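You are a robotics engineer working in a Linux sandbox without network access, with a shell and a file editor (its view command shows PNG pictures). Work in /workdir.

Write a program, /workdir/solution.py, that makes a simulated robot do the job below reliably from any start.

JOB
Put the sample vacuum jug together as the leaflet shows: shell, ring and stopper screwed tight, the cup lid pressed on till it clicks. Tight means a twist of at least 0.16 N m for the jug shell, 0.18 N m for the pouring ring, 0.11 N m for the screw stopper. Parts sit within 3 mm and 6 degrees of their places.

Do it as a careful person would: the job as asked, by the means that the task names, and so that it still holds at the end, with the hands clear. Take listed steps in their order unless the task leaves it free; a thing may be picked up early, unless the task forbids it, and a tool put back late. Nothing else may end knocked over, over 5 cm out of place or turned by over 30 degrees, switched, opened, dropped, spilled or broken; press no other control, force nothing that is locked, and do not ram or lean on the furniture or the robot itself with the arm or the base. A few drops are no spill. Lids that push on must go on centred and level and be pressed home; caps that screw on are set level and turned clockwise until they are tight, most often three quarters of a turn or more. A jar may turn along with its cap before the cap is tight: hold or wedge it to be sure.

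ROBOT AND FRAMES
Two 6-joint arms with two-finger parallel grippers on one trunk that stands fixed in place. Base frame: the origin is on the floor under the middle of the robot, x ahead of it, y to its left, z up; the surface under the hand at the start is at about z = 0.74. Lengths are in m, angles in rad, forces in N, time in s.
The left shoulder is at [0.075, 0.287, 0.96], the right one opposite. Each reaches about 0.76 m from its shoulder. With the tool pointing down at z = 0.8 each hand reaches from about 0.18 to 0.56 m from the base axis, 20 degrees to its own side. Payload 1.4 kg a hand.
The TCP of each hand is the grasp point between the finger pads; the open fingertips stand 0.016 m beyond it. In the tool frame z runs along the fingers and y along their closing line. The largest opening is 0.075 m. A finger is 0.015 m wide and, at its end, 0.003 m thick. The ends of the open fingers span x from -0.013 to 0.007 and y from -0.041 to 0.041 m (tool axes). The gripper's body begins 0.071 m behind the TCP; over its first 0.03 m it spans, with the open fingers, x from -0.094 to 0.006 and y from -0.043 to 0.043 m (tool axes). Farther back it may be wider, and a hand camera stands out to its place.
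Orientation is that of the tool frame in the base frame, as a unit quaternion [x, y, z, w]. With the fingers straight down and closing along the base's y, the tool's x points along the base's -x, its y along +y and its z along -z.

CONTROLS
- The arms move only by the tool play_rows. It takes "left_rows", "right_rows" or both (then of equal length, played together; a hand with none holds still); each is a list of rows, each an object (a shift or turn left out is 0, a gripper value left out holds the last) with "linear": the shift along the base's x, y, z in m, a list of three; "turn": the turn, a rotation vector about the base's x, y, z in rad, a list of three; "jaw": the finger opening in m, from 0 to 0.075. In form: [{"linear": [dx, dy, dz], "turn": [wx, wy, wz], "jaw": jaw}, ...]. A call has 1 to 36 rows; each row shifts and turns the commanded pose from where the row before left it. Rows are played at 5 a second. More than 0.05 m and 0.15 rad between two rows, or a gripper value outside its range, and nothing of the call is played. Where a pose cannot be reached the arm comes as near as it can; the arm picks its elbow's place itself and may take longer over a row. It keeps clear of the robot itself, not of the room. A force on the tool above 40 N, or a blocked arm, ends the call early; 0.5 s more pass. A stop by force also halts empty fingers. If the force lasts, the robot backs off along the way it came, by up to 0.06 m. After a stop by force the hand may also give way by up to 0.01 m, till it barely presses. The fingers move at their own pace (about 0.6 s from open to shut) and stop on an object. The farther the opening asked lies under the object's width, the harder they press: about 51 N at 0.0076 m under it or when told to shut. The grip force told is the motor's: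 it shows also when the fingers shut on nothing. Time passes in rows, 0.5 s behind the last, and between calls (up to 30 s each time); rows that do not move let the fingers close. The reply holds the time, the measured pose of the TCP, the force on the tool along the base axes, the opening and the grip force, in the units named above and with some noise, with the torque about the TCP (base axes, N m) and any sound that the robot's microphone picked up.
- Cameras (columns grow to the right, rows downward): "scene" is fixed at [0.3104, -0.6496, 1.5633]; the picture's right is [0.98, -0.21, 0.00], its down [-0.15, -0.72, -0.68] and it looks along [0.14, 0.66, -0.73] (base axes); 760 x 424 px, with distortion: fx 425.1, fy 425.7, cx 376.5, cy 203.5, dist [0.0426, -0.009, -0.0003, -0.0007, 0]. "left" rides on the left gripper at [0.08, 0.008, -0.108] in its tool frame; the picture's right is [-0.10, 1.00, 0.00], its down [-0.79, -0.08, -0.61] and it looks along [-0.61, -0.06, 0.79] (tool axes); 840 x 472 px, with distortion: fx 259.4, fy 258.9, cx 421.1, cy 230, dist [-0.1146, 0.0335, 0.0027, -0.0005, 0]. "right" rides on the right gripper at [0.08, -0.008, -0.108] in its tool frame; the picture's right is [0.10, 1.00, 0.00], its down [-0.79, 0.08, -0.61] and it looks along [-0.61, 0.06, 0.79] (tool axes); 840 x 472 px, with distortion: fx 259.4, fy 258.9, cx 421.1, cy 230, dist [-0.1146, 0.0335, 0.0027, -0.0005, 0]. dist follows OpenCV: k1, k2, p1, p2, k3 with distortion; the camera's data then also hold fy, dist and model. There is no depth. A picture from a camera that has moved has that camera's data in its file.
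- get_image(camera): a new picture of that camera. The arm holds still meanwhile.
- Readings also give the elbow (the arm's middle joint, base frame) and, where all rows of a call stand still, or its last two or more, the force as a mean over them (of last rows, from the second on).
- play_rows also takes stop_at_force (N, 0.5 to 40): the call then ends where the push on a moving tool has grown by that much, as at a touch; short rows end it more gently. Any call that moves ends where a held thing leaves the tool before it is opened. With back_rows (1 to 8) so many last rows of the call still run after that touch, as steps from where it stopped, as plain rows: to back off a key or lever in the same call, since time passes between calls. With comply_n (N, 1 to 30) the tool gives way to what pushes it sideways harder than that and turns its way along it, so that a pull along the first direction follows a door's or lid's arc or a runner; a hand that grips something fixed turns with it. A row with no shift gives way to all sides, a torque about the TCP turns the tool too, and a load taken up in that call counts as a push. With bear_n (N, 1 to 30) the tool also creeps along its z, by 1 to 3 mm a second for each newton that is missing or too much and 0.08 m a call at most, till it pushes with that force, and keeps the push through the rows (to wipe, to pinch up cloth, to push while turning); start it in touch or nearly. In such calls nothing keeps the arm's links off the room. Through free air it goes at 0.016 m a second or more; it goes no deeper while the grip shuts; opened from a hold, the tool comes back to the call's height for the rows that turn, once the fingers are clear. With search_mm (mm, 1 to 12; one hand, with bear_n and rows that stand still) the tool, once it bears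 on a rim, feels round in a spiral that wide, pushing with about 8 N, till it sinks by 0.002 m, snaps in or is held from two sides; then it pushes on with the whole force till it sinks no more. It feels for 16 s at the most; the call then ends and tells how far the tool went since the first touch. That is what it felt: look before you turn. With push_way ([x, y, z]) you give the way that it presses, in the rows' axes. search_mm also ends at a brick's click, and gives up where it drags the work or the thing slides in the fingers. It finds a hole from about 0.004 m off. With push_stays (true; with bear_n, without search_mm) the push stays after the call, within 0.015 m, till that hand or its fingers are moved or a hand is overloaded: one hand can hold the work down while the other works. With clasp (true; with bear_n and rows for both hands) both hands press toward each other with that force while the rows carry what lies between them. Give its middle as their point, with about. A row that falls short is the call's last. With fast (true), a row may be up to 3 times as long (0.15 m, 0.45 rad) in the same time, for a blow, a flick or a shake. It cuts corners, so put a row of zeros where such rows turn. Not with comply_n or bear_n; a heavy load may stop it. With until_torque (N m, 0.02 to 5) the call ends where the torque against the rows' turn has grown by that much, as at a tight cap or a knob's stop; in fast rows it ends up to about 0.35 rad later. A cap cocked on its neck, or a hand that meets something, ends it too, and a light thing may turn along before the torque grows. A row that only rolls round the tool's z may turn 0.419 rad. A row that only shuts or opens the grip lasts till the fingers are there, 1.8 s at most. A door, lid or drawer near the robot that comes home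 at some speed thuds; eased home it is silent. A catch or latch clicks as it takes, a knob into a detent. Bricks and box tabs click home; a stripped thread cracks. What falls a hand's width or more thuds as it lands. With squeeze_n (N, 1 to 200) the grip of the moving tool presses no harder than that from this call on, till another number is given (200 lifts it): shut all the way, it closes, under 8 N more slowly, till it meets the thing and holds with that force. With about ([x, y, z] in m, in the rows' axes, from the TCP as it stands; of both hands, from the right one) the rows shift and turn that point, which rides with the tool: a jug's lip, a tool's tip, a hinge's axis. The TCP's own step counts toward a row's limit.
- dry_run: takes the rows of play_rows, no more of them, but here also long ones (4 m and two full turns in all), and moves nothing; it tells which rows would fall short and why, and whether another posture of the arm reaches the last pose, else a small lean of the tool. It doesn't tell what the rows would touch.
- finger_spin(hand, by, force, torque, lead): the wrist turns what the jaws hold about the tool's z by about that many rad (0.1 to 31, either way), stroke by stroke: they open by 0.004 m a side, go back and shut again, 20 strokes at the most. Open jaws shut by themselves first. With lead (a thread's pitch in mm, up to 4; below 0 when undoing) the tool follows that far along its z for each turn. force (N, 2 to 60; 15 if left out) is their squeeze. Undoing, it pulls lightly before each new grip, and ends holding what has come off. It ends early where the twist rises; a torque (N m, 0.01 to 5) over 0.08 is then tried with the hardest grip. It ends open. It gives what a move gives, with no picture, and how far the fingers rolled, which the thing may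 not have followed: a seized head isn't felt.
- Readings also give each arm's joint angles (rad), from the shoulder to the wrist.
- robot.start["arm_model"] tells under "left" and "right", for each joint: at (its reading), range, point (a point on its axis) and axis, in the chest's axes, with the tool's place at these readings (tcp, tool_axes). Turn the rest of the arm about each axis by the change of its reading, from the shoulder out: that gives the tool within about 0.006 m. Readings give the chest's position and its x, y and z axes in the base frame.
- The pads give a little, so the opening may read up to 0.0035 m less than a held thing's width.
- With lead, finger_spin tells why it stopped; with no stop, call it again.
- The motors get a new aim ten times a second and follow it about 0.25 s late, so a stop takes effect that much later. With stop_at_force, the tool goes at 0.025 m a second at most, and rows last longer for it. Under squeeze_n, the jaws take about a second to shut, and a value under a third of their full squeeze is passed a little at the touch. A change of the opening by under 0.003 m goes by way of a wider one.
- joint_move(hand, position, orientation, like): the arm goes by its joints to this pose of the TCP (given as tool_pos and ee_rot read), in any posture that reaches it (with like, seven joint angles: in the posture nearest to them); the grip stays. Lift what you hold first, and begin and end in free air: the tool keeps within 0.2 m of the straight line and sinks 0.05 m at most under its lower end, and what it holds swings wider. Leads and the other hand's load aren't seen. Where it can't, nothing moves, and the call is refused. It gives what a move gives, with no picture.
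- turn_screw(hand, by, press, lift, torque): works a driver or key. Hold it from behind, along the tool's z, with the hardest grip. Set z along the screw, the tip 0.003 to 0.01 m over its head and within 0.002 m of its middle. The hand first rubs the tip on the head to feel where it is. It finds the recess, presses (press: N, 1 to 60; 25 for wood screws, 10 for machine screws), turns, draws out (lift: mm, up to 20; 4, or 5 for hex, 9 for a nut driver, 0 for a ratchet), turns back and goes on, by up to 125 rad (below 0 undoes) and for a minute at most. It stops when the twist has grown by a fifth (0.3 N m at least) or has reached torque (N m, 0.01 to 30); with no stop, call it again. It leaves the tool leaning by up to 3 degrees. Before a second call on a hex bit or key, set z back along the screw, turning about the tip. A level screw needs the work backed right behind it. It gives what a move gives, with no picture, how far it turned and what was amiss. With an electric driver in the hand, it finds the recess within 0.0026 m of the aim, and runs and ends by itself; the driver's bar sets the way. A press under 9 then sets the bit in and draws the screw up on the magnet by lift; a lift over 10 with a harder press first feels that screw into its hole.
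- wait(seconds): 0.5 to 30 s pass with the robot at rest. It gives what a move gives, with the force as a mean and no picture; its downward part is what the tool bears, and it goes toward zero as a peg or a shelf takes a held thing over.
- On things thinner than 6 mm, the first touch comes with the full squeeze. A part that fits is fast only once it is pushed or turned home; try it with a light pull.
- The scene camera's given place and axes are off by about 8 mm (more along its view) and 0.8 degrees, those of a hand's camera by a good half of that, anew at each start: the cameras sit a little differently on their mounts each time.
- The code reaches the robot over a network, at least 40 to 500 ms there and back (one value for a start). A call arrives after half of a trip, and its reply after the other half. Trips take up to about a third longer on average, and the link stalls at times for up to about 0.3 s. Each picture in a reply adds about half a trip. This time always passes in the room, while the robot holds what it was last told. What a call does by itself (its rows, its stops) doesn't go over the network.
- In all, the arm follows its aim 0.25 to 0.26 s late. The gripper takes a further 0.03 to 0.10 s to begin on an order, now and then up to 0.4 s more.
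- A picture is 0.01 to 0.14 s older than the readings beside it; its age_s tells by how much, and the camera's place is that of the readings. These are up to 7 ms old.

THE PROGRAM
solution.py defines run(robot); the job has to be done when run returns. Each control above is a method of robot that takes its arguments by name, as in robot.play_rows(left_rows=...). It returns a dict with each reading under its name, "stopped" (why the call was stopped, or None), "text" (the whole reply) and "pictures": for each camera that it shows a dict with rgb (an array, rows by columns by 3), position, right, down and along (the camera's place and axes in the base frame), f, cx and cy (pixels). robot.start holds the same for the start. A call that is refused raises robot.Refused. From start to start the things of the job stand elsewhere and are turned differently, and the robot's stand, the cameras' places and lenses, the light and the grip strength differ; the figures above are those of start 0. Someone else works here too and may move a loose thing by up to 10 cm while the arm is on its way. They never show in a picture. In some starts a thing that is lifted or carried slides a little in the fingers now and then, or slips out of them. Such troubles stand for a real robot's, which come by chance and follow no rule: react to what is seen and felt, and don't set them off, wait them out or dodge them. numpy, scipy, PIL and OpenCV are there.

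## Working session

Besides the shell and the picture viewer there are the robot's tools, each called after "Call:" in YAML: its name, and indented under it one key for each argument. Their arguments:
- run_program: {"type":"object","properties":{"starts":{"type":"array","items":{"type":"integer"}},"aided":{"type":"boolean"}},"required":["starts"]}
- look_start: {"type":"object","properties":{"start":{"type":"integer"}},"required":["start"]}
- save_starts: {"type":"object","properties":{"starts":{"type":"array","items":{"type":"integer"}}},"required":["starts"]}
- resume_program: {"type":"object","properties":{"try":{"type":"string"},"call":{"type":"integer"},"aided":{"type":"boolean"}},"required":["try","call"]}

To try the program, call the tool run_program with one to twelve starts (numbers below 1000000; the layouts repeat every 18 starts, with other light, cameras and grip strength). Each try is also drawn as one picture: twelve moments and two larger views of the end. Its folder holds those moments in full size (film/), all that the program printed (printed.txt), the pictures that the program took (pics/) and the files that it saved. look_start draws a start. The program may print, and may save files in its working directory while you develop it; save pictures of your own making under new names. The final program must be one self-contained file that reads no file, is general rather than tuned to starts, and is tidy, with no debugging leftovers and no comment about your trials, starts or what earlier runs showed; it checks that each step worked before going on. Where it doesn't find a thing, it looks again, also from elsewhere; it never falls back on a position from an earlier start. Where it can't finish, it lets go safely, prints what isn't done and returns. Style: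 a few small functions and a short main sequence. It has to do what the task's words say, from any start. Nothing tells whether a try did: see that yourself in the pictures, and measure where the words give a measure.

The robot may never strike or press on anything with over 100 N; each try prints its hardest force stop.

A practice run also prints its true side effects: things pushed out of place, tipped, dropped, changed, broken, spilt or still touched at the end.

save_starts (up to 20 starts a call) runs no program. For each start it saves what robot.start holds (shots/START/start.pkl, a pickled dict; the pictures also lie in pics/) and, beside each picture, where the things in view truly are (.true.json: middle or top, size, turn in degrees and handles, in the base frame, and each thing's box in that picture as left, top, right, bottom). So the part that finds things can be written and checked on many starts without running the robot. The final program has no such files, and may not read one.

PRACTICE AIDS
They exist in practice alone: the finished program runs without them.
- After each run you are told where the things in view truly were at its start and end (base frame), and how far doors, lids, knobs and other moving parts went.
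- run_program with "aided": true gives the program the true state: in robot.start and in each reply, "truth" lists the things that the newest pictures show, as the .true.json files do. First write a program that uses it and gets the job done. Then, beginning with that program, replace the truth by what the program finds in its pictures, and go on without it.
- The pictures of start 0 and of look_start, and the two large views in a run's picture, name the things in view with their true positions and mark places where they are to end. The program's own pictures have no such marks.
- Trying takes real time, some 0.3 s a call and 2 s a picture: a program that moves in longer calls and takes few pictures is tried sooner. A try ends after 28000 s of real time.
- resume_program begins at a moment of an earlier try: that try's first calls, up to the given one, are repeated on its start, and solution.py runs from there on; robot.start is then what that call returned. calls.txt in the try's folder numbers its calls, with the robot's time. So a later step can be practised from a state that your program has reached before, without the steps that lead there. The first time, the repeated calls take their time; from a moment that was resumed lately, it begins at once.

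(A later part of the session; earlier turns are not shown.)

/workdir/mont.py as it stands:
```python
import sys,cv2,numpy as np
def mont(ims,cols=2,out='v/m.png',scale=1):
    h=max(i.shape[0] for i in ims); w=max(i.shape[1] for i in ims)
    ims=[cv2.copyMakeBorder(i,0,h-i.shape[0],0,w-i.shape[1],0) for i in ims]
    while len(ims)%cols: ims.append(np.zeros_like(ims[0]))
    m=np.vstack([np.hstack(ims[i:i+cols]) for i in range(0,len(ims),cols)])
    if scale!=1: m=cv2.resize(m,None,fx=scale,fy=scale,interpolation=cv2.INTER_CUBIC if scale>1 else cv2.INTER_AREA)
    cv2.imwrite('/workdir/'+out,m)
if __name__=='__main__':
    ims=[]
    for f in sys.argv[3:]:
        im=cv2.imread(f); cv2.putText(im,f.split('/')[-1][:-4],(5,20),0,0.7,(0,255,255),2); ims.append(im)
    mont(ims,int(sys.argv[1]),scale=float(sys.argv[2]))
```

```bash
cd /workdir && cat src/c_vision.py src/d_arm.py
```

```text
# ---------------------------------------------------------------- seeing

# One finger in the tool frame (mm, y from its pad outwards): its pointed end and its root.
FINGER = [np.array(piece) * MM for piece in (
    [(7, 0, 15.3), (-6, 0, 15.3), (7, 2.5, 15.3), (-6, 2.5, 15.3), (7, 0, -12), (7, 7, -12), (-27, 0, -12), (-20, 7, -12)],
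    [(7, 0, -12), (7, 7, -12), (-27, 0, -12), (-20, 7, -12), (7, 23, -50), (7, 25, -71), (7, 3, -71), (-66, 3, -63), (-45, 24, -71)])]
FINGER_EDGE = np.array([(-39.9, 0.5, -28.3), (-6.7, -0.5, 14.3), (5.9, -0.2, 15.1), (6.7, 2.5, 14.8), (7.2, 7, -12.7), (7.5, 22.4, -50.2)]) * MM
PALM = np.array(list(itertools.product((8, -94), (-50, 50), (-63, -100)))) * MM


def sample(image, pixels):
    flat = pixels.reshape(-1, 2).astype(np.float32)
    rows = np.resize(flat, (len(flat) // 4096 + 1, 4096 if len(flat) > 4095 else len(flat) + 1, 2))
    values = cv2.remap(image, rows, None, cv2.INTER_LINEAR, borderMode=cv2.BORDER_REPLICATE)
    return values.reshape(-1, *image.shape[2:])[:len(flat)].reshape(*pixels.shape[:-1], *image.shape[2:])


def camera_pose(picture):
    pose = shift(*picture["position"])
    pose[:3, :3] = Rotation.from_matrix(np.array([picture[k] for k in ("right", "down", "along")]).T).as_matrix()
    return pose


class View:
    """One picture of a hand camera, with the joint angles at which it was taken."""

    def __init__(self, arm, picture, width):
        self.arm, self.rgb, self.width = arm, picture["rgb"], width
        self.wobble, self.doubt = np.zeros(6), WOBBLE
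        self.q = joints_for(arm.side, camera_pose(picture) @ inverse(arm.given_mount))
        self.focal = np.array([picture["f"], picture.get("fy", picture["f"])], np.float32)
        self.centre = np.array([picture["cx"] - 0.8, picture["cy"] - 1.0], np.float32)
        self.lens = [float(k) for k in picture.get("dist", np.zeros(4))[:4]]
        self.gain = 128 / np.maximum(np.percentile(self.rgb[:300].reshape(-1, 3), 65, axis=0), 20)
        self.mask = self.gripper_mask()

    @property
    def pose(self):
        return nudged(self.arm.tool_at(self.q) @ self.arm.mount, self.wobble)

    def effect(self):
        """How the camera's pose changes with each of the arm's errors."""
        pose, errors, columns = self.pose, self.arm.errors, []
        for change in np.eye(len(errors)) * 1e-5:
            self.arm.set_errors(errors + change)
            columns.append(gap(pose, self.pose) / 1e-5)
        self.arm.set_errors(errors)
        return np.array(columns).T

    def colours(self, blur):
        """The picture with its greys made neutral and of middle brightness."""
        return cv2.GaussianBlur((self.rgb * self.gain).astype(np.float32), (0, 0), blur)

    def pixels(self, local):
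        """Pixels of points in the camera's frame; far off the picture where they are not in front."""
        k1, k2, p1, p2 = self.lens
        depth = np.maximum(local[..., 2], 1e-3)
        x, y = np.clip(local[..., 0] / depth, -4, 4), np.clip(local[..., 1] / depth, -4, 4)
        r2 = x * x + y * y
        scale = 1 + r2 * (k1 + k2 * r2) + 2 * (p1 * y + p2 * x)
        return np.stack([x * scale + p2 * r2, y * scale + p1 * r2], -1) * self.focal + self.centre

    def project(self, points):
        return self.pixels(carry(inverse(self.pose).astype(points.dtype), points))

    def gripper_mask(self):
        mask = np.zeros(self.rgb.shape[:2], np.uint8)
        fingers = [(piece + (0, self.width / 2, 0)) * (1, side, 1) for piece in FINGER for side in (1, -1)]
        for corners in fingers + [PALM]:
            hull = cv2.convexHull(self.pixels(carry(inverse(self.arm.mount), corners)).round().astype(np.int32))
            cv2.fillConvexPoly(mask, hull, 1)
        mask[[0, -1]] = mask[:, [0, -1]] = 1
        return cv2.dilate(mask, cv2.getStructuringElement(cv2.MORPH_ELLIPSE, (7, 7)))

    def shows(self, pixels):
        return sample(self.mask, pixels) == 0

    def outline(self, thing, pose, others=(), spacing=3):
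        """Outline of the thing at pose, without what the gripper or the others hide."""
        eye = self.pose[:3, 3]
        step = max(1.5 * MM, spacing * np.linalg.norm(eye - pose[:3, 3]) / self.focal[0])
        points, tangents = thing.outline(eye, step, pose)
        seen = self.shows(self.project(points))
        for other in dict.fromkeys(others):
            if other is not thing and seen.any():
                seen[seen] = ~other.hides(points[seen] + MM * unit(eye - points[seen]), eye)
        return points[seen], tangents[seen]

    def edges(self, points, tangents, reach):
        """The strongest edges across each outline point: offsets (px), strengths (0 to 1) and px per m."""
        back = inverse(self.pose)
        local = carry(back, points)
        at = self.pixels(local)
        along = unit(self.pixels(local + 1e-4 * tangents @ back[:3, :3].T) - at)
        across = along[:, ::-1] * (1, -1)
        gain = np.stack([((self.pixels(local + 1e-5 * axis) - at) * across).sum(1) / 1e-5 for axis in back[:3, :3].T], 1)
        steps = np.arange(-reach - 1, reach + 1.1, 0.5)
        line = at[:, None] + steps[:, None] * across[:, None]
        light = (self.colours(0.6) / 128) ** 2
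        light = np.mean([sample(light, line + k * along[:, None]) for k in (-1, 0, 1)], 0)
        slope = np.linalg.norm(light[:, 2:] - light[:, :-2], axis=2)
        before, peak, after = slope[:, :-2], slope[:, 1:-1], slope[:, 2:]
        offsets = steps[2:-2] + np.clip(0.25 * (before - after) / np.minimum(before - 2 * peak + after, -1e-9), -0.5, 0.5)
        contrast = 64 * peak / np.sqrt(light[:, 2:-2].mean(2) + 0.02)
        contrast *= (peak >= before) & (peak > after) & self.shows(line[:, 2:-2])
        best = np.argsort(-contrast, 1)[:, :6]
        return np.take_along_axis(offsets, best, 1), np.clip((np.take_along_axis(contrast, best, 1) - 4) / 14, 0, 1), gain

    def evidence(self, colour):
        """From 0 to 1 for each pixel: whether it may show a part of this colour. Grey parts show by their edges."""
        image = self.colours(0.9)
        match = colour_match(image, colour)
        if colour != "grey":
            return match
        slope = np.sqrt(sum((cv2.Sobel(np.sqrt(image + 8), -1, *way) ** 2).sum(2) for way in ((1, 0), (0, 1))))
        return cv2.GaussianBlur(np.clip((slope - 0.6) / 2.2, 0, 1) * cv2.erode(match, np.ones((5, 5))), (0, 0), 1.5)


def colour_match(rgb, colour):
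    """From 0 to 1: how well balanced pixels match a named colour."""
    r, g, b = np.moveaxis(rgb, -1, 0) + 6
    warm, yellow, bright = (r - g) / (r + g), (g - b) / (g + b), (r + g + b) / 3
    margins = {"teal": [(-warm - 0.06) / 0.08],
               "red": [(warm - 0.17) / 0.08, (warm - yellow - 0.05) / 0.08],
               "wood": [(warm - 0.04) / 0.04, (yellow - 0.1) / 0.06, (yellow - warm + 0.02) / 0.04],
               "black": [(105 - bright) / 30, (0.14 - np.abs(warm)) / 0.06],
               "grey": [(0.12 - np.abs(warm)) / 0.06, (0.14 - yellow) / 0.06, (bright - 45) / 40]}[colour]
    return np.clip(np.min(margins, 0), 0, 1).astype(np.float32)


def settle(offsets, strengths, jacobian, prior, reach, tries=0):
    """The step that lays the outline points on edges; it is expected near prior, with a spread of one."""
    def weigh(moved, width):
        return strengths * np.exp(-0.5 * ((offsets - moved[:, None]) / width) ** 2)

    def descend(step, widest):
        for width in np.repeat([w for w in (12, 8, 5, 3, 2, 1.3, 0.8) if w <= widest], 5):
            moved = jacobian @ step
            votes = weigh(moved, width)
            total = votes.sum(1)
            weight = total / (total + 0.15) / (2 * width) ** 2
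            miss = (votes * offsets).sum(1) / (total + 1e-9) - moved
            normal = jacobian.T @ (jacobian * weight[:, None]) + np.eye(len(step))
            step = step + 1.4 * np.linalg.solve(normal, jacobian.T @ (weight * miss) + prior - step)
        return step

    def score(step, width):
        return np.log1p(weigh(jacobian @ step, width).sum(1) / 0.15).sum() / 4 - 0.5 * ((step - prior) ** 2).sum()

    seeds = sorted(prior + RANDOM.normal(size=(tries, len(prior))), key=lambda seed: -score(seed, 2.0))
    found = [descend(np.zeros(len(prior)), reach / 2)] + [descend(seed, 2) for seed in seeds[:5]]
    return max(found, key=lambda step: score(step, 0.8))


def rigid_jacobian(points, gain, origin):
    return np.c_[gain, np.cross(points - origin, gain)]


def doubt(shifts, turns, frame=np.eye(4), origin=None):
    """How far (mm, degrees) a pose at origin may be off along and about the axes of frame, as a matrix of steps."""
    axes, lever = frame[:3, :3], np.zeros(3) if origin is None else origin - frame[:3, 3]
    return np.block([[axes, np.cross(axes.T, lever).T], [np.zeros((3, 3)), axes]]) * np.r_[np.ones(3) * shifts * MM, np.ones(3) * turns * DEG]


def adjust(views, doubts, reaches, others=(), arms=(), tries=0):
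    """Moves the things in doubts, within their doubt, until their outlines match the views.

    Each view may wobble a little, and the errors of the arms that are given are fitted along.
    Returns, for each thing, the share of its outline that lies on edges.
    """
    things, starts = list(doubts), [thing.pose for thing in doubts]
    first_view, first_thing = 15 * len(arms), 15 * len(arms) + 6 * len(views)
    state = np.concatenate([arm.errors / ARM_DOUBT for arm in arms] + [view.wobble / view.doubt for view in views] + [np.zeros(6 * len(things))])
    for reach in reaches:
        rows = []
        for i, view in enumerate(views):
            effect = view.effect() * ARM_DOUBT if arms else None
            for j, thing in enumerate(things):
                points, tangents = view.outline(thing, thing.pose, [*things, *others], 5 if arms else 3)
                if len(points) > 5:
                    offsets, strengths, gain = view.edges(points, tangents, reach)
                    jacobian, camera = np.zeros((len(points), len(state))), -rigid_jacobian(points, gain, view.pose[:3, 3])
                    if arms:
                        jacobian[:, 15 * arms.index(view.arm):][:, :15] = camera @ effect
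                    jacobian[:, first_view + 6 * i:][:, :6] = camera * view.doubt
                    jacobian[:, first_thing + 6 * j:][:, :6] = rigid_jacobian(points, gain, thing.pose[:3, 3]) @ doubts[thing]
                    rows.append((offsets, strengths, jacobian, np.full((len(points), 1), j)))
        if not rows:
            return dict.fromkeys(things, 0.0)
        offsets, strengths, jacobian, owners = (np.vstack(column) for column in zip(*rows))
        step = settle(offsets, strengths, jacobian, -state, reach, tries * (reach > 4))
        state = state + step
        for arm, errors in zip(arms, state[:first_view].reshape(-1, 15)):
            arm.set_errors(errors * ARM_DOUBT)
        for view, wobble in zip(views, state[first_view:first_thing].reshape(-1, 6)):
            view.wobble = wobble * view.doubt
        for thing, start, change in zip(things, starts, state[first_thing:].reshape(-1, 6)):
            thing.pose = nudged(start, doubts[thing] @ change)
    hits = (strengths * (np.abs(offsets - (jacobian @ step)[:, None]) < 1.0)).max(1)
    return {thing: hits[owners[:, 0] == j].sum() / ((owners == j).sum() + 10) for j, thing in enumerate(things)}


# ---------------------------------------------------------------- calibrating the arms

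# Doubt in an arm's joint zeros, its foot, and its camera's place and axes relative to the fingers.
ARM_DOUBT = np.r_[np.array([0.6, 0.3, 0.25, 4, 4, 4]) * DEG, np.array([3, 3, 3, 0.3, 0.3, 0.3]) * MM, np.full(3, 0.3 * DEG)]
MOUNT_DOUBT = np.r_[np.array([3, 3, 8]) * MM, np.full(3, 0.3 * DEG)]
WOBBLE = np.r_[np.full(3, 0.4 * MM), np.full(3, 0.08 * DEG)]


def fit_mount(arm, views):
    """Finds where the camera sits on the gripper from the edges of the fingers in its pictures."""
    lines = [(a * (1, side, 1), b * (1, side, 1)) for side in (1, -1)
             for a, b in itertools.pairwise(FINGER_EDGE + (0, views[0].width / 2, 0))]
    points, tangents = np.array([(a + (b - a) * f, unit(b - a)) for a, b in lines
                                 for f in np.linspace(0.15, 0.85, 2 + int(np.linalg.norm(b - a) / 0.003))]).transpose(1, 0, 2)
    state = np.zeros(6)
    for view in views:
        view.mask[:] = 0
    for reach, tries in ((24, 600), (6, 0), (3, 0)):
        rows = []
        for view in views:
            tool, camera = arm.tool_at(view.q), view.pose
            offsets, strengths, gain = view.edges(carry(tool, points), tangents @ tool[:3, :3].T, reach)
            rows.append((offsets, strengths, -rigid_jacobian(carry(inverse(arm.mount), points), gain @ camera[:3, :3], 0) * MOUNT_DOUBT))
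        state = state + settle(*(np.vstack(column) for column in zip(*rows)), -state, reach, tries)
        arm.mount = arm.seen_mount = arm.given_mount @ nudged(np.eye(4), state * MOUNT_DOUBT)
    for view in views:
        view.mask = view.gripper_mask()


def rough_calibration(views, arms):
    """First figures for the wrists' errors and the board's place, from where the wooden post shows."""
    sightings = []
    for view in views:
        wood = ((colour_match(view.colours(1.5), "wood") > 0.5) & (view.mask == 0)).astype(np.uint8)
        count, labels, stats, middles = cv2.connectedComponentsWithStats(wood)
        for i in 1 + np.flatnonzero(stats[1:, 4] > 600):
            cut = view.mask[cv2.dilate((labels == i).astype(np.uint8), np.ones((5, 5))) > 0].any()
            sightings.append((view, middles[i], 12 if cut else 3))
    places = np.array(list(itertools.product(np.arange(0.2, 0.9, 0.01), np.arange(-0.7, 0.7, 0.01), [BOARD_Z + 0.045])))
    apart = np.array([np.linalg.norm(view.project(places) - middle, axis=1) for view, middle, _ in sightings]).reshape(-1, len(places))
    best = np.exp(-0.5 * (apart / 30) ** 2).sum(0).argmax()
    sightings = list(itertools.compress(sightings, apart[:, best] < 80))
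    if len(sightings) < 4:
        raise Trouble("the work board is not in sight")

    def misses(x):
        for arm, errors in zip(arms, x[2:].reshape(2, 3)):
            arm.set_errors(np.r_[0, 0, 0, errors, np.zeros(9)])
        seen = np.ravel([(view.project(np.array([*x[:2], BOARD_Z + 0.045])) - middle) / doubt for view, middle, doubt in sightings])
        return np.r_[seen / (1 + seen ** 2 / 4) ** 0.25, x[2:] / (3 * DEG)]

    x = least_squares(misses, np.r_[places[best, :2], np.zeros(6)], x_scale=0.01).x
    misses(x)
    return Board(shift(*(x[:2] - FIXTURES["post"]), BOARD_Z))


# ---------------------------------------------------------------- one arm

def balls(places, radius):
    return np.c_[np.array(list(places), float), np.full(len(places), radius)] * MM


# The arm as balls (x, y, z, radius), with some room to spare, in the frames of its links.
FINGER_BALLS = np.vstack([balls([(x, 1.5, z) for x, z in ((5, 14), (0, 14), (-5, 14), (5, 7), (-3, 5), (-11, 6))], 1.8),
                          balls([(x, 3.2, z) for x, z in ((3.5, -2), (-6, -3), (-15, -3), (3.5, -11), (-9, -12), (-23, -12))], 3.5),
                          balls([(x, 7, -25) for x in (1, -14, -30)], 6.5), balls([(x, 10, -40) for x in (-2, -22, -42)], 10),
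                          balls([(x, 14, -60) for x in (-4, -30, -55, -80)], 14)])
GRIPPER_BALLS = np.vstack([balls(list(itertools.product((-10, -44, -78), (-34, 0, 34), [-82])), 21),
                           balls([(-44, 0, z) for z in (-110, -140, -170, -195)], 36),
                           balls([(x, 0, -119) for x in (0, 20, 40, 60)], 11), balls([(84, 0, -113)], 27)])
WRIST_BALLS = balls([(-58, 0, 0), (-78, 0, 0), (-45, 0, -40)], 42)
LINK_BALLS = balls([(0, 0, z) for z in range(0, 260, 42)], 48)
COLUMN_BALLS = balls([(0, 0, z) for z in range(760, 980, 40)], 60)
TRIM_LIMIT = np.r_[np.full(3, 25 * MM), np.full(3, 5 * DEG)]


class Arm:
    """One arm. Poses are true ones: the calibrated errors of its readings are allowed for."""

    def __init__(self, robot, name):
        self.robot, self.name, self.side = robot, name, SIDE[name]
        self.read(robot.start)
        self.command, self.trim = self.reading, np.zeros(6)
        self.held, self.grip = None, None
        self.given_mount = self.seen_mount = inverse(self.reading) @ camera_pose(robot.start["pictures"][name])
        self.set_errors(np.zeros(15))

    def set_errors(self, errors):
        home = np.array([0, 0.4, 1.8, 0.94, np.pi / 2, 0])
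        self.errors = errors
        self.foot = shift(*(errors[6:9] + (links(self.side, home)[-1] - links(self.side, home + errors[:6])[-1])[:3, 3]))
        self.mount = nudged(np.eye(4), errors[9:]) @ self.seen_mount

    def read(self, reply):
        self.reply = reply
        self.reading = shift(*reply[self.name + "_tool_pos"])
        rough = links(self.side, np.delete(reply[self.name + "_joint angles"], 2))[-1]
        self.reading[:3, :3] = rough[:3, :3]
        self.q = joints_for(self.side, self.reading)
        self.width = reply[self.name + "_width"]
        self.force = np.array(reply.get(self.name + "_mean force") or reply[self.name + "_contact_force"])
        self.moment = np.array(reply[self.name + "_moment"])

    def tool_at(self, q):
        return self.foot @ links(self.side, q + self.errors[:6] + sag(q))[-1]

    @property
    def tool(self):
        return self.tool_at(self.q)

    def joints(self, tool):
        q = joints_for(self.side, inverse(self.foot) @ tool) - self.errors[:6]
        return q - sag(q)

    def slack(self, tool):
        """How far (rad) the arm is from its joint limits and from being straight; below zero out of reach."""
        q = self.joints(tool)
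        true = q + self.errors[:6]
        return min((np.minimum(q, true) - JOINT_LOW).min(), (JOINT_HIGH - np.maximum(q, true)).min(), (q[2] - FOREARM_BEND - 0.3) / 2)

    def body(self, q, width):
        """The arm at joint angles q as three sets of balls: its gripper, its wrist and forearm, and the rest."""
        shoulder, elbow, _, hand, tool = (self.foot @ link for link in links(self.side, q + self.errors[:6] + sag(q)))
        fingers = [(FINGER_BALLS + (0, width / 2, 0, 0)) * (1, side, 1, 1) for side in (1, -1)]
        gripper, wrist, forearm, upper_arm, column = (np.c_[carry(frame, group[:, :3]), group[:, 3]] for frame, group in (
            (tool, np.vstack([*fingers, GRIPPER_BALLS])), (hand, WRIST_BALLS), (elbow, LINK_BALLS), (shoulder, LINK_BALLS),
            (shift(0.06, 0.3 * self.side), COLUMN_BALLS)))
        return gripper, np.vstack([wrist, forearm]), np.vstack([upper_arm, column])

    def play(self, commands, jaw=None, rest=0, **options):
        """Plays commanded poses as rows; returns why it was stopped, if it was."""
        rows = []
        for command in commands:
            step, self.command = gap(self.command, command), command
            rows.append({"linear": step[:3].tolist(), "turn": step[3:].tolist()})
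        rows += [{} for _ in range(rest)]
        if jaw is not None:
            rows[0]["jaw"] = float(np.clip(jaw, 0, 0.075))
        for first in range(0, len(rows), 36):
            self.read(self.robot.play_rows(**{self.name + "_rows": rows[first:first + 36]}, **options))
            if self.reply["stopped"]:
                self.command, self.trim = self.reading, np.zeros(6)
                break
        if self.held:
            self.held.pose = self.tool @ self.grip
        return self.reply["stopped"]

    def swing(self, waypoints, pace=1.0, **options):
        """Goes through the joint angles in waypoints on straight lines in joint space."""
        commands, q = [], joints_for(self.side, self.command)
        for goal in waypoints:
            fine = [links(self.side, q + (goal - q) * f)[-1] for f in np.linspace(0, 1, 9)]
            steps = np.array([gap(a, b) for a, b in zip(fine, fine[1:])])
            size = max(np.linalg.norm(steps[:, :3], axis=1).max() / 0.042, np.linalg.norm(steps[:, 3:], axis=1).max() / 0.13)
            commands += [links(self.side, q + (goal - q) * f)[-1] for f in np.linspace(0, 1, int(8 * size / pace) + 2)[1:]]
            commands.append(commands[-1])
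            q = goal
        self.trim = np.zeros(6)
        return self.play(commands, **options)

    def glide(self, tool, step=0.02, **options):
        """Goes straight to the tool pose, allowing for the trim that servo has found."""
        move = gap(self.command, links(self.side, self.joints(nudged(tool, self.trim)))[-1])
        count = 1 + int(max(np.linalg.norm(move[:3]) / step, np.linalg.norm(move[3:]) / 0.1))
        return self.play([nudged(self.command, move * (i + 1) / count) for i in range(count)], **options)

    def miss(self, tool, point):
        """The step still to go to the tool pose, for a point in the tool's frame."""
        return gap(self.tool @ shift(*point), tool @ shift(*point))

    def servo(self, tool, point=np.zeros(3), tolerance=0.4 * MM):
        """Goes to the tool pose and trims the command until the soft joints have brought the point there."""
        for attempt in range(9):
            self.glide(tool)
            miss = self.miss(tool, point)
            crooked = np.linalg.norm(miss[3:]) > 0.5 * DEG and attempt < 4
            if np.linalg.norm(miss[:3]) < tolerance and not crooked:
                break
            twist = miss[3:] * crooked
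            self.trim = np.clip(self.trim + 0.65 * np.r_[miss[:3] - np.cross(twist, tool[:3, :3] @ point), twist], -TRIM_LIMIT, TRIM_LIMIT)

    def look(self):
        return View(self, self.robot.get_image(camera=self.name)["pictures"][self.name], self.width)
```

```bash
cd /workdir && cat src/e_find.py src/f_plan.py
```

```text
# ---------------------------------------------------------------- finding the parts

# Joint angles, the same for either arm, that hold the hand well above everything on the table.
SURVEY = np.array([(-0.54, 0.14, 1.52, 1.38, 1.52, -0.54), (-0.24, 0.45, 1.15, 1.13, 1.75, -0.77), (0.22, 0.62, 0.88, 1.35, 1.6, -0.6),
                   (0.65, 0.35, 1.25, 1.10, 1.80, 0.98), (0.92, 0.40, 1.28, 1.38, 1.60, -0.38), (0.42, 0.06, 1.68, 1.38, 1.25, 0.30),
                   (-0.05, -0.22, 1.75, 1.28, 1.19, -1.1)])
PARKED = np.array([-0.93, -0.07, 1.72, 1.30, 1.57, -0.42])
VOXEL = 4 * MM


class Evidence:
    """For the voxels over the table, how well the views agree that a thing of one colour fills them."""

    def __init__(self, views, colour, board):
        self.board, self.corner = board, np.array([0.16, board.pose[1, 3] - 0.62, TABLE_Z + VOXEL / 2])
        self.places = (np.indices((170, 320, 46)).transpose(1, 2, 3, 0) * VOXEL + self.corner).astype(np.float32)
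        total = weights = 0
        for view in views:
            seen = (view.mask == 0).astype(np.float32)
            both = sample(np.dstack([view.evidence(colour) * seen, seen]), view.project(self.places))
            nearness = 1 / np.linalg.norm(self.places[:, :, :1] - view.pose[:3, 3].astype(np.float32), axis=3)
            total, weights = total + both[..., 0] * nearness, weights + both[..., 1] * nearness
        self.values = (total / (weights + 1)) ** 2

    def rule_out(self, things):
        likely = self.values > 0.02
        for thing in things:
            self.values[likely] *= thing.distance(self.places[likely]) > (0 if thing is self.board else 6 * MM)

    def at(self, points):
        cells = np.clip(((points - self.corner) / VOXEL).round().astype(int), 0, np.array(self.values.shape) - 1)
        return self.values[cells[..., 0], cells[..., 1], cells[..., 2]]

    def guesses(self, part, turns, spin):
        """The best poses, well apart, in which the part could rest; turns are its likely attitudes, spin their doubt."""
        skin = part.skin[RANDOM.permutation(len(part.skin))[:110]]
        chance = np.minimum(self.values, 0.4).ravel().astype(float) ** 3 + 1e-15
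        seeds = self.places.reshape(-1, 3)[RANDOM.choice(len(chance), len(turns), p=chance / chance.sum())]
        places = seeds - turns.apply(skin[RANDOM.integers(len(skin), size=len(turns))])
        for spread in (1, 0.7, 0.5, 0.35, 0.25, 0.15, 0):
            points = skin @ turns.as_matrix().transpose(0, 2, 1) + places[:, None]
            rise = (self.board.floor(points) - points[..., 2]).max(1)
            places, points = places + rise[:, None] * UP, points + rise[:, None, None] * UP
            middles = points.mean(1)
            outward = unit((points - middles[:, None]) * (1, 1, 0))
            scores = (self.at(points) - 0.5 * self.at(points + part.radius * 0.6 * outward)).mean(1)
            order = np.argsort(-scores)
            kinds = np.c_[middles[:, :2] // 0.03, turns.apply(UP) // 0.8][order]
            best = order[np.sort(np.unique(kinds, axis=0, return_index=True)[1])[:60]]
            picks, noise = np.repeat(best, 60), RANDOM.normal(size=(60 * len(best), 6)) * (np.arange(60 * len(best)) % 60 > 0)[:, None] * spread
            wobble = Rotation.from_rotvec(noise[:, 3:] * spin)
            places = middles[picks] + wobble.apply(places[picks] - middles[picks]) + noise[:, :3] * 0.012
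            turns = wobble * turns[picks]
        poses = [shift(*place) @ nudged(np.eye(4), np.r_[0, 0, 0, way]) for place, way in zip(places[::60], turns[::60].as_rotvec())]
        distinct = []
        for pose in poses:
            if all(np.linalg.norm(gap(pose, other)[:3]) > 0.015 or pose[:3, 2] @ other[:3, 2] < 0.8 for other in distinct):
                distinct.append(pose)
        return distinct[:6]


def attitudes(part, upright):
    """Random attitudes in which the part may rest, and the doubt in them."""
    if part.name == "handle":
        return Rotation.random(30000, RANDOM), np.full(3, 0.25)
    tips = RANDOM.choice([0] if upright else [np.pi / 2, np.pi], 6000)
    return Rotation.from_euler("ZY", np.c_[RANDOM.uniform(-np.pi, np.pi, len(tips)), tips]), np.array([0.03, 0.03, 0.25])


def colour_share(part, views):
    """How much of the part's place has its colour in the views."""
    shares = []
    for view in views:
        pixels = view.project(carry(part.pose, part.skin))
        shares += list(colour_match(sample(view.colours(0.8), pixels[view.shows(pixels)]), COLOURS[part.name]))
    return np.sum(shares) / (len(shares) + 1)


def refit(part, views, others, reach=12, tilt=1.5):
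    """Corrects the pose of a part at rest; returns how well it matches, from 0 to 1."""
    middle = shift(*carry(part.pose, part.middle))
    spin = tilt * (part.name == "handle" or 45 * DEG < lean(part.pose) < 135 * DEG) * 2
    spread = doubt(np.array([reach / 2.5, reach / 2.5, 2]), np.array([tilt, tilt, spin]), middle, part.pose[:3, 3])
    match = adjust(views, {part: spread}, (reach, 4, 2.5), others, tries=200)[part]
    return match * min(1, colour_share(part, views) / 0.5)


def find(part, evidence, views, others):
    """Searches the table for the part and sets its pose; returns how well it matches."""
    evidence.rule_out(others)
    found = []
    for upright in (True, False):
        for part.pose in evidence.guesses(part, *attitudes(part, upright)):
            near = sorted((view for view in views if view.shows(view.project(carry(part.pose, part.middle[None])))[0]),
                          key=lambda view: np.linalg.norm(view.pose[:3, 3] - part.pose[:3, 3]))[:7]
            found.append((refit(part, near, others, 7, 6), part.pose))
        match, part.pose = max(found, key=lambda pair: pair[0])
        log("  find", part.name, upright, np.round([m for m, _ in found], 2)) #D
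        if match > 0.5:
            break
    return match


# ---------------------------------------------------------------- planning

# Where each part is held: its width there and how far down the fingers may come (mm).
GRIPS = {"base": (2.5, 12), "cushion": (58, 3), "liner": (34, 137), "seal": (45, 3), "shell": (51.5, 145),
         "handle": (62, 3), "ring": (59, 5), "stopper": (38, 33), "cup": (54, 12)}
PAD = np.array([0, 0, 10 * MM])  # the middle of the fingertips in the tool frame
HOVER = 0.05
Grasp = collections.namedtuple("Grasp", "arm grip width")  # grip: the part's pose in the tool frame


def raised(pose, height):
    return shift(z=height) @ pose


def opening(width):
    return min(width + 0.024, 0.075)


def random_grip(part):
    """A way to hold the part, the width between the fingers, and how poor a hold it is."""
    tilt = RANDOM.choice([RANDOM.uniform(-100, 100), RANDOM.uniform(0, 45)]) * DEG
    width, lowest = np.array(GRIPS[part.name]) * MM
    height = lowest + 5.5 * MM * abs(np.cos(tilt)) + 7 * MM * abs(np.sin(tilt))
    aside = RANDOM.choice([-45.25, 45.25]) * MM * (part.name == "base")
    tool = turn(2, RANDOM.uniform(-np.pi, np.pi)) @ shift(0, aside, height) @ turn(1, np.pi - tilt) @ shift(*-PAD)
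    return inverse(tool), width, ((tilt - 15 * DEG) / (30 * DEG)) ** 2


def strain(arm, tool):
    """How awkward a tool pose is for the arm; infinite out of reach."""
    slack, q = arm.slack(tool), arm.joints(tool)
    return np.inf if slack < 0.07 else 0.03 / slack ** 1.5 + 0.25 * q[5] ** 2 + (q[4] - np.pi / 2) ** 2


def apart(some, others):
    return (cdist(some[:, :3], others[:, :3]) - some[:, 3:] - others[:, 3]).min()


class Bench:
    """The arms and what is known of the things around them."""

    def __init__(self, robot):
        self.robot, self.arms = robot, [Arm(robot, name) for name in SIDE]
        self.board, self.parts, self.jug = None, {}, []

    @property
    def things(self):
        return [self.board, *self.parts.values()]

    def other(self, arm):
        return self.arms[arm is self.arms[0]]

    def clearance(self, arm, q, width, held=None, grip=None, ignore=()):
        """The least distance of the arm at joint angles q, and of what it holds, from everything else."""
        gripper, forearm, rest = arm.body(q, width)
        if held:
            skin = carry(arm.tool_at(q) @ grip, held.skin)
            gripper = np.vstack([gripper, np.c_[skin, np.zeros(len(skin))]])
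        moving, other = np.vstack([gripper, forearm]), self.other(arm)
        distances = [(thing.distance(moving[:, :3]) - moving[:, 3]).min() for thing in self.things if thing is not held and thing not in ignore]
        return min(*distances, apart(gripper, rest), apart(moving, np.vstack(other.body(other.q, other.width))) - 0.01)

    def upright_way(self, grasp, part, pose, height):
        """Whether the open gripper can come straight down on the part at pose, and rise with it by height."""
        arm, grip, width = grasp
        tool, lying = pose @ inverse(grip), part.pose
        part.pose = pose
        free = all(self.clearance(arm, arm.joints(raised(tool, h)), opening(width)) > 0 for h in (0, 0.012, 0.028, HOVER))
        part.pose = lying
        return free and all(self.clearance(arm, arm.joints(raised(tool, h)), opening(width), part, grip, self.jug) > -0.004
                            for h in np.arange(height, 0.02, -0.03))

    def plan(self, part, goals, height=HOVER, arms=None):
        """The best way to take the part straight to one of the goal poses, which it enters from height above."""
        options = []
        for _ in range(1500):
            grip, width, cost = random_grip(part)
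            tool = part.pose @ inverse(grip)
            for arm in (arms or self.arms) if tool[2, 2] < -0.2 else ():
                start = strain(arm, tool)
                if start < np.inf and arm.slack(raised(tool, HOVER)) > 0.03:
                    for goal in goals[RANDOM.choice(len(goals), min(len(goals), 6), replace=False)]:
                        end = strain(arm, goal @ inverse(grip))
                        if end < np.inf:
                            options.append((cost + start + end + strain(arm, raised(goal, height) @ inverse(grip)) / 2, Grasp(arm, grip, width), goal))
        blocked = set()
        for cost, grasp, goal in sorted(options, key=lambda option: option[0])[:1500]:
            key = (grasp.arm, id(grasp.grip))
            if cost == np.inf or key in blocked or not self.upright_way(grasp, part, part.pose, HOVER):
                blocked.add(key)
            elif self.upright_way(grasp, part, goal, height):
                return grasp, goal
        return None, None

    def travel(self, arm, goal, jaw=None):
        """Takes the arm through free air to the joint angles goal."""
        def clearance(q):
            return self.clearance(arm, q, max(arm.width, jaw or 0), arm.held, arm.grip)

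        def free(a, b):
            count = int(np.abs(b - a).max() / 0.04) + 2
            return all(clearance(q) > min(0.02, *(room + 0.04 * np.abs(q - end).max() for end, room in ends))
                       for q in RANDOM.permutation(np.linspace(a, b, count)[1:-1]))

        def ways():
            yield [] if free(start, goal) else None
            outward, inward = [], []
            for spread in np.linspace(0.15, 0.7, 500):
                via = start + (goal - start) * RANDOM.uniform() + spread * RANDOM.normal((0, -0.4, -0.6, 0, 0, 0))
                if arm.slack(arm.tool_at(via)) > 0.05 and np.allclose(arm.joints(arm.tool_at(via)), via, atol=0.01) and clearance(via) > 0.03:
                    out, back = free(start, via), free(via, goal)
                    outward, inward = outward + [via] * out, inward + [via] * back
                    yield [via] if out and back else None
                    yield from ([via, end] for end in inward[-6:] if out and free(via, end))
                    yield from ([first, via] for first in outward[-6:] if back and free(first, via))

        start = arm.q
        ends = [(end, clearance(end) - 0.002) for end in (start, goal)]
        way = next((way for way in ways() if way is not None), None)
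        if way is None:
            raise Trouble("no free way for the arm")
        if arm.swing([*way, goal], pace=0.6 if arm.held else 1.0, jaw=jaw):
            raise Trouble("the arm was stopped on its way: " + arm.reply["stopped"])

    def viewpoint(self, arm, point, distance, elevation, keep_off=None):
        """Joint angles at which the arm's camera has a clear sight of point, or None."""
        options, home = [], np.arctan2(point[1] - 0.3 * arm.side, point[0] - 0.06)
        for spread in np.linspace(0.2, 1.5, 400):
            yaw, down, above, farther, twist = RANDOM.normal(size=5) * spread * (0.4, 0.2, 0.1, 0.03, 0.3)
            ray = tool_pose(point, home + yaw, np.pi / 2 - np.clip(elevation + down, 0.1, 1.5)) @ shift(z=-distance - abs(farther))
            tool = ray @ turn(2, twist) @ turn(1, np.clip(0.2 + above, 0, 0.4)) @ shift(*-arm.mount[:3, 3])
            options.append((strain(arm, tool) + (yaw / 0.6) ** 2 + (down / 0.2) ** 2 + (farther / 0.04) ** 2, tool))
        for cost, tool in sorted(options, key=lambda option: option[0]):
            q, eye = arm.joints(tool), (tool @ arm.mount)[:3, 3]
            if cost < np.inf and self.clearance(arm, q, arm.width) > 0.02:
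                sight = np.linspace(eye, point + 0.07 * unit(eye - point), 12)
                blocked = any(thing.distance(sight).min() < 0.012 for thing in self.things)
                if not blocked and (keep_off is None or apart(np.vstack(arm.body(q, arm.width)), keep_off) > 0.02):
                    return q
        return None
```

```bash
cd /workdir && cat src/g_work.py src/dev.py e5.py off.py t18.py build.sh
```

```text
# ---------------------------------------------------------------- picking and placing

# For each part: what it goes on, its foot's height over that one's foot, and how far it slides to get there (mm).
SEATS = {"cushion": ("base", 4, 6), "liner": ("cushion", 8.5, 5), "seal": ("liner", 125, 35), "shell": ("base", 9.5, 12),
         "handle": ("shell", 138, 30), "ring": ("shell", 151.5, 16.5), "stopper": ("ring", -0.5, 30), "cup": ("ring", 20, 25)}


def spun(pose, count=24):
    return np.array([pose @ turn(2, angle) for angle in np.linspace(0, 2 * np.pi, count, endpoint=False)])


def held_doubt(arm, shifts, turns):
    return doubt(np.array(shifts), np.array(turns), arm.tool @ shift(*PAD), arm.held.pose[:3, 3])


def pick(bench, part, grasp):
    """Takes the part in the fingers and lifts it."""
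    arm, grip, width = grasp
    bench.travel(arm, arm.joints(raised(part.pose @ inverse(grip), HOVER)), jaw=opening(width))
    view = arm.look()
    before = part.pose #D
    match = refit(part, [view], bench.things)
    keep("hover_" + part.name, [view], bench) #D
    log("pick", part.name, "match", match, "moved", gap(before, part.pose) / np.repeat([MM, DEG], 3), "off truth", off_truth(part)) #D
    tool = part.pose @ inverse(grip)
    arm.servo(raised(tool, 0.025), PAD, 1.5 * MM)
    arm.servo(tool, PAD, 0.8 * MM)
    log(" at grasp", arm.miss(tool, PAD) / np.repeat([MM, DEG], 3), arm.force, arm.trim / np.repeat([MM, DEG], 3)) #D
    arm.play([], jaw=0, rest=1)
    log(" closed", arm.width, arm.reply[arm.name + "_grasp_force"], arm.miss(tool, PAD) / np.repeat([MM, DEG], 3), arm.force) #D
    arm.held, arm.grip = part, inverse(arm.tool) @ part.pose
    arm.glide(raised(tool, HOVER), step=0.012)
    view = arm.look()
    before = part.pose #D
    match = adjust([view], {part: held_doubt(arm, (2, 1.5, 2), (2, 4, 1))}, (10, 4, 2.5), bench.things, tries=200)[part]
    arm.grip = inverse(arm.tool) @ part.pose
    keep("held_" + part.name, [view], bench) #D
    log(" held", match, arm.width, gap(before, part.pose) / np.repeat([MM, DEG], 3), "off truth", off_truth(part)) #D


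def release(arm):
    """Opens the fingers and lifts the hand off."""
    arm.glide(arm.tool)
    arm.held = None
    arm.play([], jaw=opening(arm.width), rest=2)
    arm.glide(raised(arm.tool, HOVER))


def sink(arm, goal, beyond=4 * MM):
    """Lowers the held part straight down to goal, or until it rests on something; returns how far above goal it is."""
    tool, point = goal @ inverse(arm.grip), arm.grip[:3, 3]
    height, start = -arm.miss(tool, point)[2], arm.force[2]
    while height > -beyond - 3 * MM:
        height -= np.clip(height / 4, 2.5 * MM, 5 * MM)
        arm.glide(raised(tool, height))
        miss = arm.miss(raised(tool, height), point)
        log("  sink", round(height / MM, 1), miss / np.repeat([MM, DEG], 3), arm.force, arm.moment) #D
        if miss[2] < -4 * MM:
            break
        arm.trim[:2] += 0.4 * miss[:2]
    return -arm.miss(tool, point)[2]


def set_down(bench, arm, goal):
    """Stands the held part on the table at goal."""
    tool = goal @ inverse(arm.grip)
    bench.travel(arm, arm.joints(raised(tool, HOVER)))
    arm.servo(raised(tool, 0.008), arm.grip[:3, 3], 1.5 * MM)
    sink(arm, goal)
    release(arm)


def seat_of(bench, part):
    """The upright pose in which the part sits on the jug, turned as it is now."""
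    target, height, lead = SEATS[part.name]
    pose = aligned(part.pose, UP)
    pose[:3, 3] = carry(bench.parts[target].pose, np.array([0, 0, height + lead]) * MM) - lead * MM * UP
    return pose


def headroom(bench, part):
    """How far above its seat the part clears the jug."""
    top = max(thing.pose[2, 3] + thing.height for thing in bench.jug)
    return top - seat_of(bench, part)[2, 3] + 0.015


def align(bench, arm, watcher, reach):
    """Measures the held part and what it goes on, from both hands' cameras."""
    part, target = arm.held, bench.parts[SEATS[arm.held.name][0]]
    views, before = [arm.look(), watcher.look()], target.pose
    views[0].doubt, views[1].doubt = WOBBLE / 10, WOBBLE * 5
    doubts = {part: held_doubt(arm, (1.5, 1, 1.5), (1, 2, 1)), target: doubt((reach / 3, reach / 3, 2), (0.5, 0.5, 0))}
    old = part.pose #D
    match = adjust(views, doubts, (reach, 4, 2.5), bench.things, tries=200)
    arm.grip = inverse(arm.tool) @ part.pose
    for thing in bench.jug:
        if thing is not target:
            thing.pose = shift(*(target.pose - before)[:3, 3]) @ thing.pose
    keep("align_" + part.name, views, bench) #D
    log(" align", {t.name: round(m, 2) for t, m in match.items()}, "part", gap(old, part.pose) / np.repeat([MM, DEG], 3), "target", gap(before, target.pose) / np.repeat([MM, DEG], 3), "wobble", views[1].wobble[:3] / MM) #D
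    log("   off truth", off_truth(part), off_truth(target)) #D
    return match


def offer(bench, arm, goal):
    """Brings the held part over the jug and lowers it, centred, onto its seat."""
    part, watcher = arm.held, bench.other(arm)
    lead, point = SEATS[part.name][2] * MM, arm.grip[:3, 3]
    bench.travel(arm, arm.joints(raised(goal @ inverse(arm.grip), headroom(bench, part))))
    swept = np.vstack([np.vstack(arm.body(arm.joints(raised(goal @ inverse(arm.grip), h)), 0.075))
                       for h in np.linspace(0, headroom(bench, part) + HOVER, 6)])
    view = bench.viewpoint(watcher, goal[:3, 3] + lead * UP, 0.22, 0.45, swept)
    bench.travel(watcher, view)
    align(bench, arm, watcher, 12)
    if headroom(bench, part) > lead + 0.04:
        arm.servo(raised(seat_of(bench, part), headroom(bench, part) - 0.008) @ inverse(arm.grip), point, 1 * MM)
    arm.servo(raised(seat_of(bench, part), lead + 0.007) @ inverse(arm.grip), point, 0.8 * MM)
    align(bench, arm, watcher, 5)
    goal = seat_of(bench, part)
    arm.servo(raised(goal, lead + 0.003) @ inverse(arm.grip), arm.grip[:3, 3])
    left = sink(arm, goal)
    log(" rests", left / MM) #D
    align(bench, arm, watcher, 5) #D
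    return left


import pickle,time,sys,os,traceback
np.set_printoptions(precision=3,suppress=True,linewidth=200)
OUT=None
REC=None
def log(*a):
    global OUT
    if OUT is None: OUT=open('out.txt','w')
    print(f'[{REC.n if REC else 0}]',*a,file=OUT,flush=True)
def _rec(): return REC
class Rec:
    """dev wrapper: records calls, keeps the newest truth"""
    def __init__(s,robot,n=0):
        global REC
        s.r=robot; s.start=robot.start; s.Refused=robot.Refused; s.log=[]; s.n=n; s.truth={}; REC=s; s.note(robot.start)
    def note(s,r):
        for t in r.get('truth') or []: s.truth[TRUE_NAMES.get(t['name'],t['name'])]=dict(t,call=s.n)
    def __reduce__(s): return (_rec,())
    def __getattr__(s,n):
        if n.startswith('__'): raise AttributeError(n)
        def f(**k):
            r=getattr(s.r,n)(**k); s.n+=1; s.log.append((n,k,r)); s.note(r); return r
        return f
    def save(s): pickle.dump((s.start,s.log),open('rec.pkl','wb'))
TRUE_NAMES={'rubber cushion':'cushion','silvered glass liner':'liner','neck seal':'seal','jug handle':'handle','jug shell':'shell','pouring ring':'ring','screw stopper':'stopper','cup lid':'cup','jug base':'base','grey work board':'board'}
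class _P(pickle.Pickler):
    def persistent_id(s,o):
        if isinstance(o,type) and o.__name__ in globals() and globals()[o.__name__] is o and o.__module__==Thing.__module__: return o.__name__
        if isinstance(o,Rec): return 'REC'
    def reducer_override(s,o):
        if type(o).__module__==Thing.__module__ and not isinstance(o,(type,Rec)) and hasattr(o,'__dict__') and not callable(o):
            return (object.__new__,(type(o),),o.__dict__)
        return NotImplemented
class _U(pickle.Unpickler):
    def persistent_load(s,n): return globals()[n]
def checkpoint(name,obj):
    _P(open(f'ck_{name}.pkl','wb')).dump((REC.n,REC.truth,obj)); log('checkpoint',name)
def restore(path):
    n,truth,obj=_U(open(path,'rb')).load()
    if REC is not None: REC.n=n; REC.truth=truth
    return obj
def off_truth(part):
    t=REC.truth.get(part.name)
    if t is None: return None
    return f"{(carry(part.pose,part.middle)-t['centre'])/MM} lean {lean(part.pose)/DEG:.1f}/{t['tilt']} age {REC.n-t['call']}"
def keep(tag,views,bench):
    os.makedirs('keep',exist_ok=True)
    _P(open(f'keep/{REC.n:03d}_{tag}.pkl','wb')).dump((REC.n,REC.truth,(views,bench.things)))
def from_truth(bench,names):
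    for n in names:
        t=REC.truth[n]; p=bench.parts.get(n) or Thing(n); c=np.array(t['centre'])
        if t['tilt']>45: p.pose=shift(*c)@turn(2,t['yaw']*DEG)@turn(1,np.pi/2)@shift(z=-p.height/2)
        else: p.pose=shift(*c)@turn(1,-t['tilt']*DEG)@shift(z=-p.height/2)
        bench.parts[n]=p
def dev_run(main):
    def run(robot):
        robot=Rec(robot)
        try: main(robot)
        except Exception: log(traceback.format_exc()); print('EXC')
        robot.save()
    return run
def renew(bench):
    """rebuild the things of a checkpoint with the present shapes"""
    bench.board=Board(bench.board.pose)
    for p in bench.parts.values(): p.__init__(p.name,p.pose)
RESUME='/workdir/runs/005_start20/ck_survey.pkl'
def jug_spot(bench):
    X=np.array(list(itertools.product(np.arange(0.24,0.335,0.01),np.arange(-0.2,0.2,0.01))))
    r=np.max([np.hypot(X[:,0]-.06,X[:,1]-.3*sd) for sd in (1,-1)],0)
    d=np.min([np.linalg.norm(X-carry(p.pose,p.middle)[:2],axis=1) for n,p in bench.parts.items() if n!='base'],0)
    return X[np.argmin(r+3*np.maximum(0,0.14-d))]
def main(robot):
    arms,views,board=restore(RESUME)
    bench=Bench.__new__(Bench); bench.robot,bench.arms,bench.board,bench.parts,bench.jug=robot,arms,board,{},[]
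    for a in arms: a.trim=np.zeros(6); a.held=a.grip=None
    renew(bench); from_truth(bench,[n for n in COLOURS if n!='handle'])
    base=bench.parts['base']
    t=time.time(); grasp,goal=bench.plan(base,spun(shift(*jug_spot(bench),TABLE_Z))); log('plan',time.time()-t,grasp.arm.name,goal)
    pick(bench,base,grasp); set_down(bench,grasp.arm,goal)
    log('base',refit(bench,base,[grasp.arm.look()]),off_truth(base)); bench.jug.append(base)
    bench.travel(grasp.arm,PARKED)
    checkpoint('base',bench)
    for n in ('cushion','liner','seal'):
        part=bench.parts[n]
        t=time.time(); grasp,goal=bench.plan(part,spun(seat_of(bench,part)),headroom(bench,part)); log('plan',n,time.time()-t,grasp.arm.name,lean(grasp.grip)/DEG)
        pick(bench,part,grasp); offer(bench,grasp.arm,goal); release(grasp.arm); bench.jug.append(part)
        vs=[a.look() for a in arms]; log('check',refit(bench,part,vs),off_truth(part)); keep('done_'+n,vs,bench)
        for a in arms: bench.travel(a,PARKED)
        checkpoint(n,bench)
run=dev_run(main)
# offline helpers: load src modules and recorded runs
import pickle,time,glob,sys,os
for f in sorted(glob.glob('/workdir/src/[a-z]_*.py')): exec(compile(open(f).read(),f,'exec'))
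from mont import mont
np.set_printoptions(precision=3,suppress=True,linewidth=200)
NAMES={'rubber cushion':'cushion','silvered glass liner':'liner','neck seal':'seal','jug handle':'handle','jug shell':'shell','pouring ring':'ring','screw stopper':'stopper','cup lid':'cup','jug base':'base','grey work board':'board'}
class Fake:
    def __init__(s,start): s.start=start
def load(run):
    start,calls=pickle.load(open(f'/workdir/runs/{run}/rec.pkl','rb'))
    arms=[Arm(Fake(start),n) for n in SIDE]
    views=[];truth={};scene=None
    for n,k,r in [('s',{},start)]+calls:
        for t in r.get('truth',[]) or []:
            if t['name'] in NAMES: truth[NAMES[t['name']]]=t
        if 'left_tool_pos' in r:
            for a in arms: a.read(r)
        if n=='get_image':
            if k['camera']=='scene': scene=r['pictures']['scene']
            else:
                a=arms[k['camera']=='right']; views.append(View(a,r['pictures'][a.name],a.width))
    return arms,views,truth,scene
def draw(view,things,scale=1,crop=None,col=(0,255,255),mask=True):
    im=np.ascontiguousarray(np.clip(view.rgb*view.gain,0,255).astype('uint8')[:,:,::-1])
    o=np.zeros(2)
    if crop is not None:
        o=np.array(crop[:2]); M=np.array([[scale,0,-o[0]*scale],[0,scale,-o[1]*scale]],float)
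        im=cv2.warpAffine(im,M,(int(crop[2]*scale),int(crop[3]*scale)),flags=cv2.INTER_CUBIC)
    elif scale!=1: im=cv2.warpAffine(im,np.array([[scale,0,0],[0,scale,0]],float),(int(840*scale),int(472*scale)),flags=cv2.INTER_CUBIC)
    if mask and crop is None and scale==1:
        cs,_=cv2.findContours(view.mask,cv2.RETR_LIST,cv2.CHAIN_APPROX_SIMPLE); cv2.drawContours(im,cs,-1,(255,0,255),1)
    for t in things:
        p,_=view.outline(t,t.pose,things)
        if len(p):
            for u in (view.project(p)-o)*scale: cv2.circle(im,(int(u[0]*16),int(u[1]*16)),10,col,-1,cv2.LINE_AA,4)
    return im
def zoom(view,things,point,size,n=320,**k):
    c=view.project(np.array(point,float)); h=size/2*view.focal[0]/max(0.02,carry(inverse(view.pose),np.array(point,float))[2])
    im=draw(view,things,n/(2*h),(c[0]-h,c[1]-h,2*h+.01,2*h+.01),**k)
    return im[:n,:n]
def calibrated(run):
    arms,views,truth,scene=load(run); views=views[:14]
    for a in arms: fit_mount(a,[v for v in views if v.arm is a])
    board=rough_calibration(views,arms); adjust(views,{board:doubt((20,20,0),(0,0,5))},(24,12,6,3),arms=arms)
    return arms,views,truth,board
from off import *
log=print if os.environ.get('V') else (lambda *a:None)
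for run in sys.argv[1:]:
    arms,views,truth,board=calibrated(run); things=[board]; ev={}; o=run+' '; t0=time.time()
    for n in ('shell','base','cup','handle','cushion','stopper','liner','ring','seal'):
        c=COLOURS[n]
        if c not in ev: ev={c:Evidence(views,c,board)}
        p=Thing(n); m=find(p,ev[c],views,things); things.append(p)
        e=np.linalg.norm(carry(p.pose,p.middle)-truth[n]['centre'])/MM; dt=lean(p.pose)/DEG-truth[n]['tilt']
        o+=f"{n[:3]} {m:.2f} {e:.0f}mm {dt:+.0f}{' BAD' if e>6 or abs(dt)>8 else ''}| "
    print(o,round(time.time()-t0))
    pickle.dump({t.name:t.pose for t in things},open(f'runs/{run}/found.pkl','wb'))
#!/bin/bash
# usage: build.sh main.py
cd /workdir; cat src/[a-z]_*.py src/dev.py $1 > solution.py; python3 -m py_compile solution.py
```

```bash
cd /workdir && sed -i "s|^from mont import mont|from mont import mont\nlog=print if os.environ.get('V') else (lambda *a:None)|" off.py && sed -i '/^log=print/d' t18.py && V=1 timeout 500 python3 t18.py 004_start0
```

```text
  find shell True [0.64 0.54 0.52 0.56 0.09 0.1 ]
  find base True [0.58 0.45 0.19 0.14 0.31 0.14]
  find cup True [0.   0.   0.   0.14 0.   0.13]
  find cup False [0.   0.   0.   0.14 0.   0.13 0.   0.   0.   0.   0.   0.  ]
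  find handle True [0.14 0.04 0.03 0.17 0.15 0.09]
  find handle False [0.14 0.04 0.03 0.17 0.15 0.09 0.14 0.11 0.06 0.04 0.04 0.1 ]
  find cushion True [0.64 0.57 0.13 0.32 0.2  0.05]
  find stopper True [0.16 0.15 0.14 0.18 0.14 0.16]
  find stopper False [0.16 0.15 0.14 0.18 0.14 0.16 0.25 0.23 0.25 0.23 0.15 0.11]
  find liner True [0.18 0.26 0.26 0.12 0.1  0.19]
  find liner False [0.18 0.26 0.26 0.12 0.1  0.19 0.18 0.16 0.19 0.18 0.17 0.18]
  find ring True [0.24 0.23 0.22 0.23 0.18 0.68]
  find seal True [0.83 0.24 0.22 0.22 0.23 0.18]
004_start0 she 0.64 3mm +0| bas 0.58 1mm +2| cup 0.14 205mm +11 BAD| han 0.17 524mm -6 BAD| cus 0.64 3mm +1| sto 0.25 920mm +97 BAD| lin 0.26 267mm +6 BAD| rin 0.68 1mm +1| sea 0.83 2mm +1|  54
```

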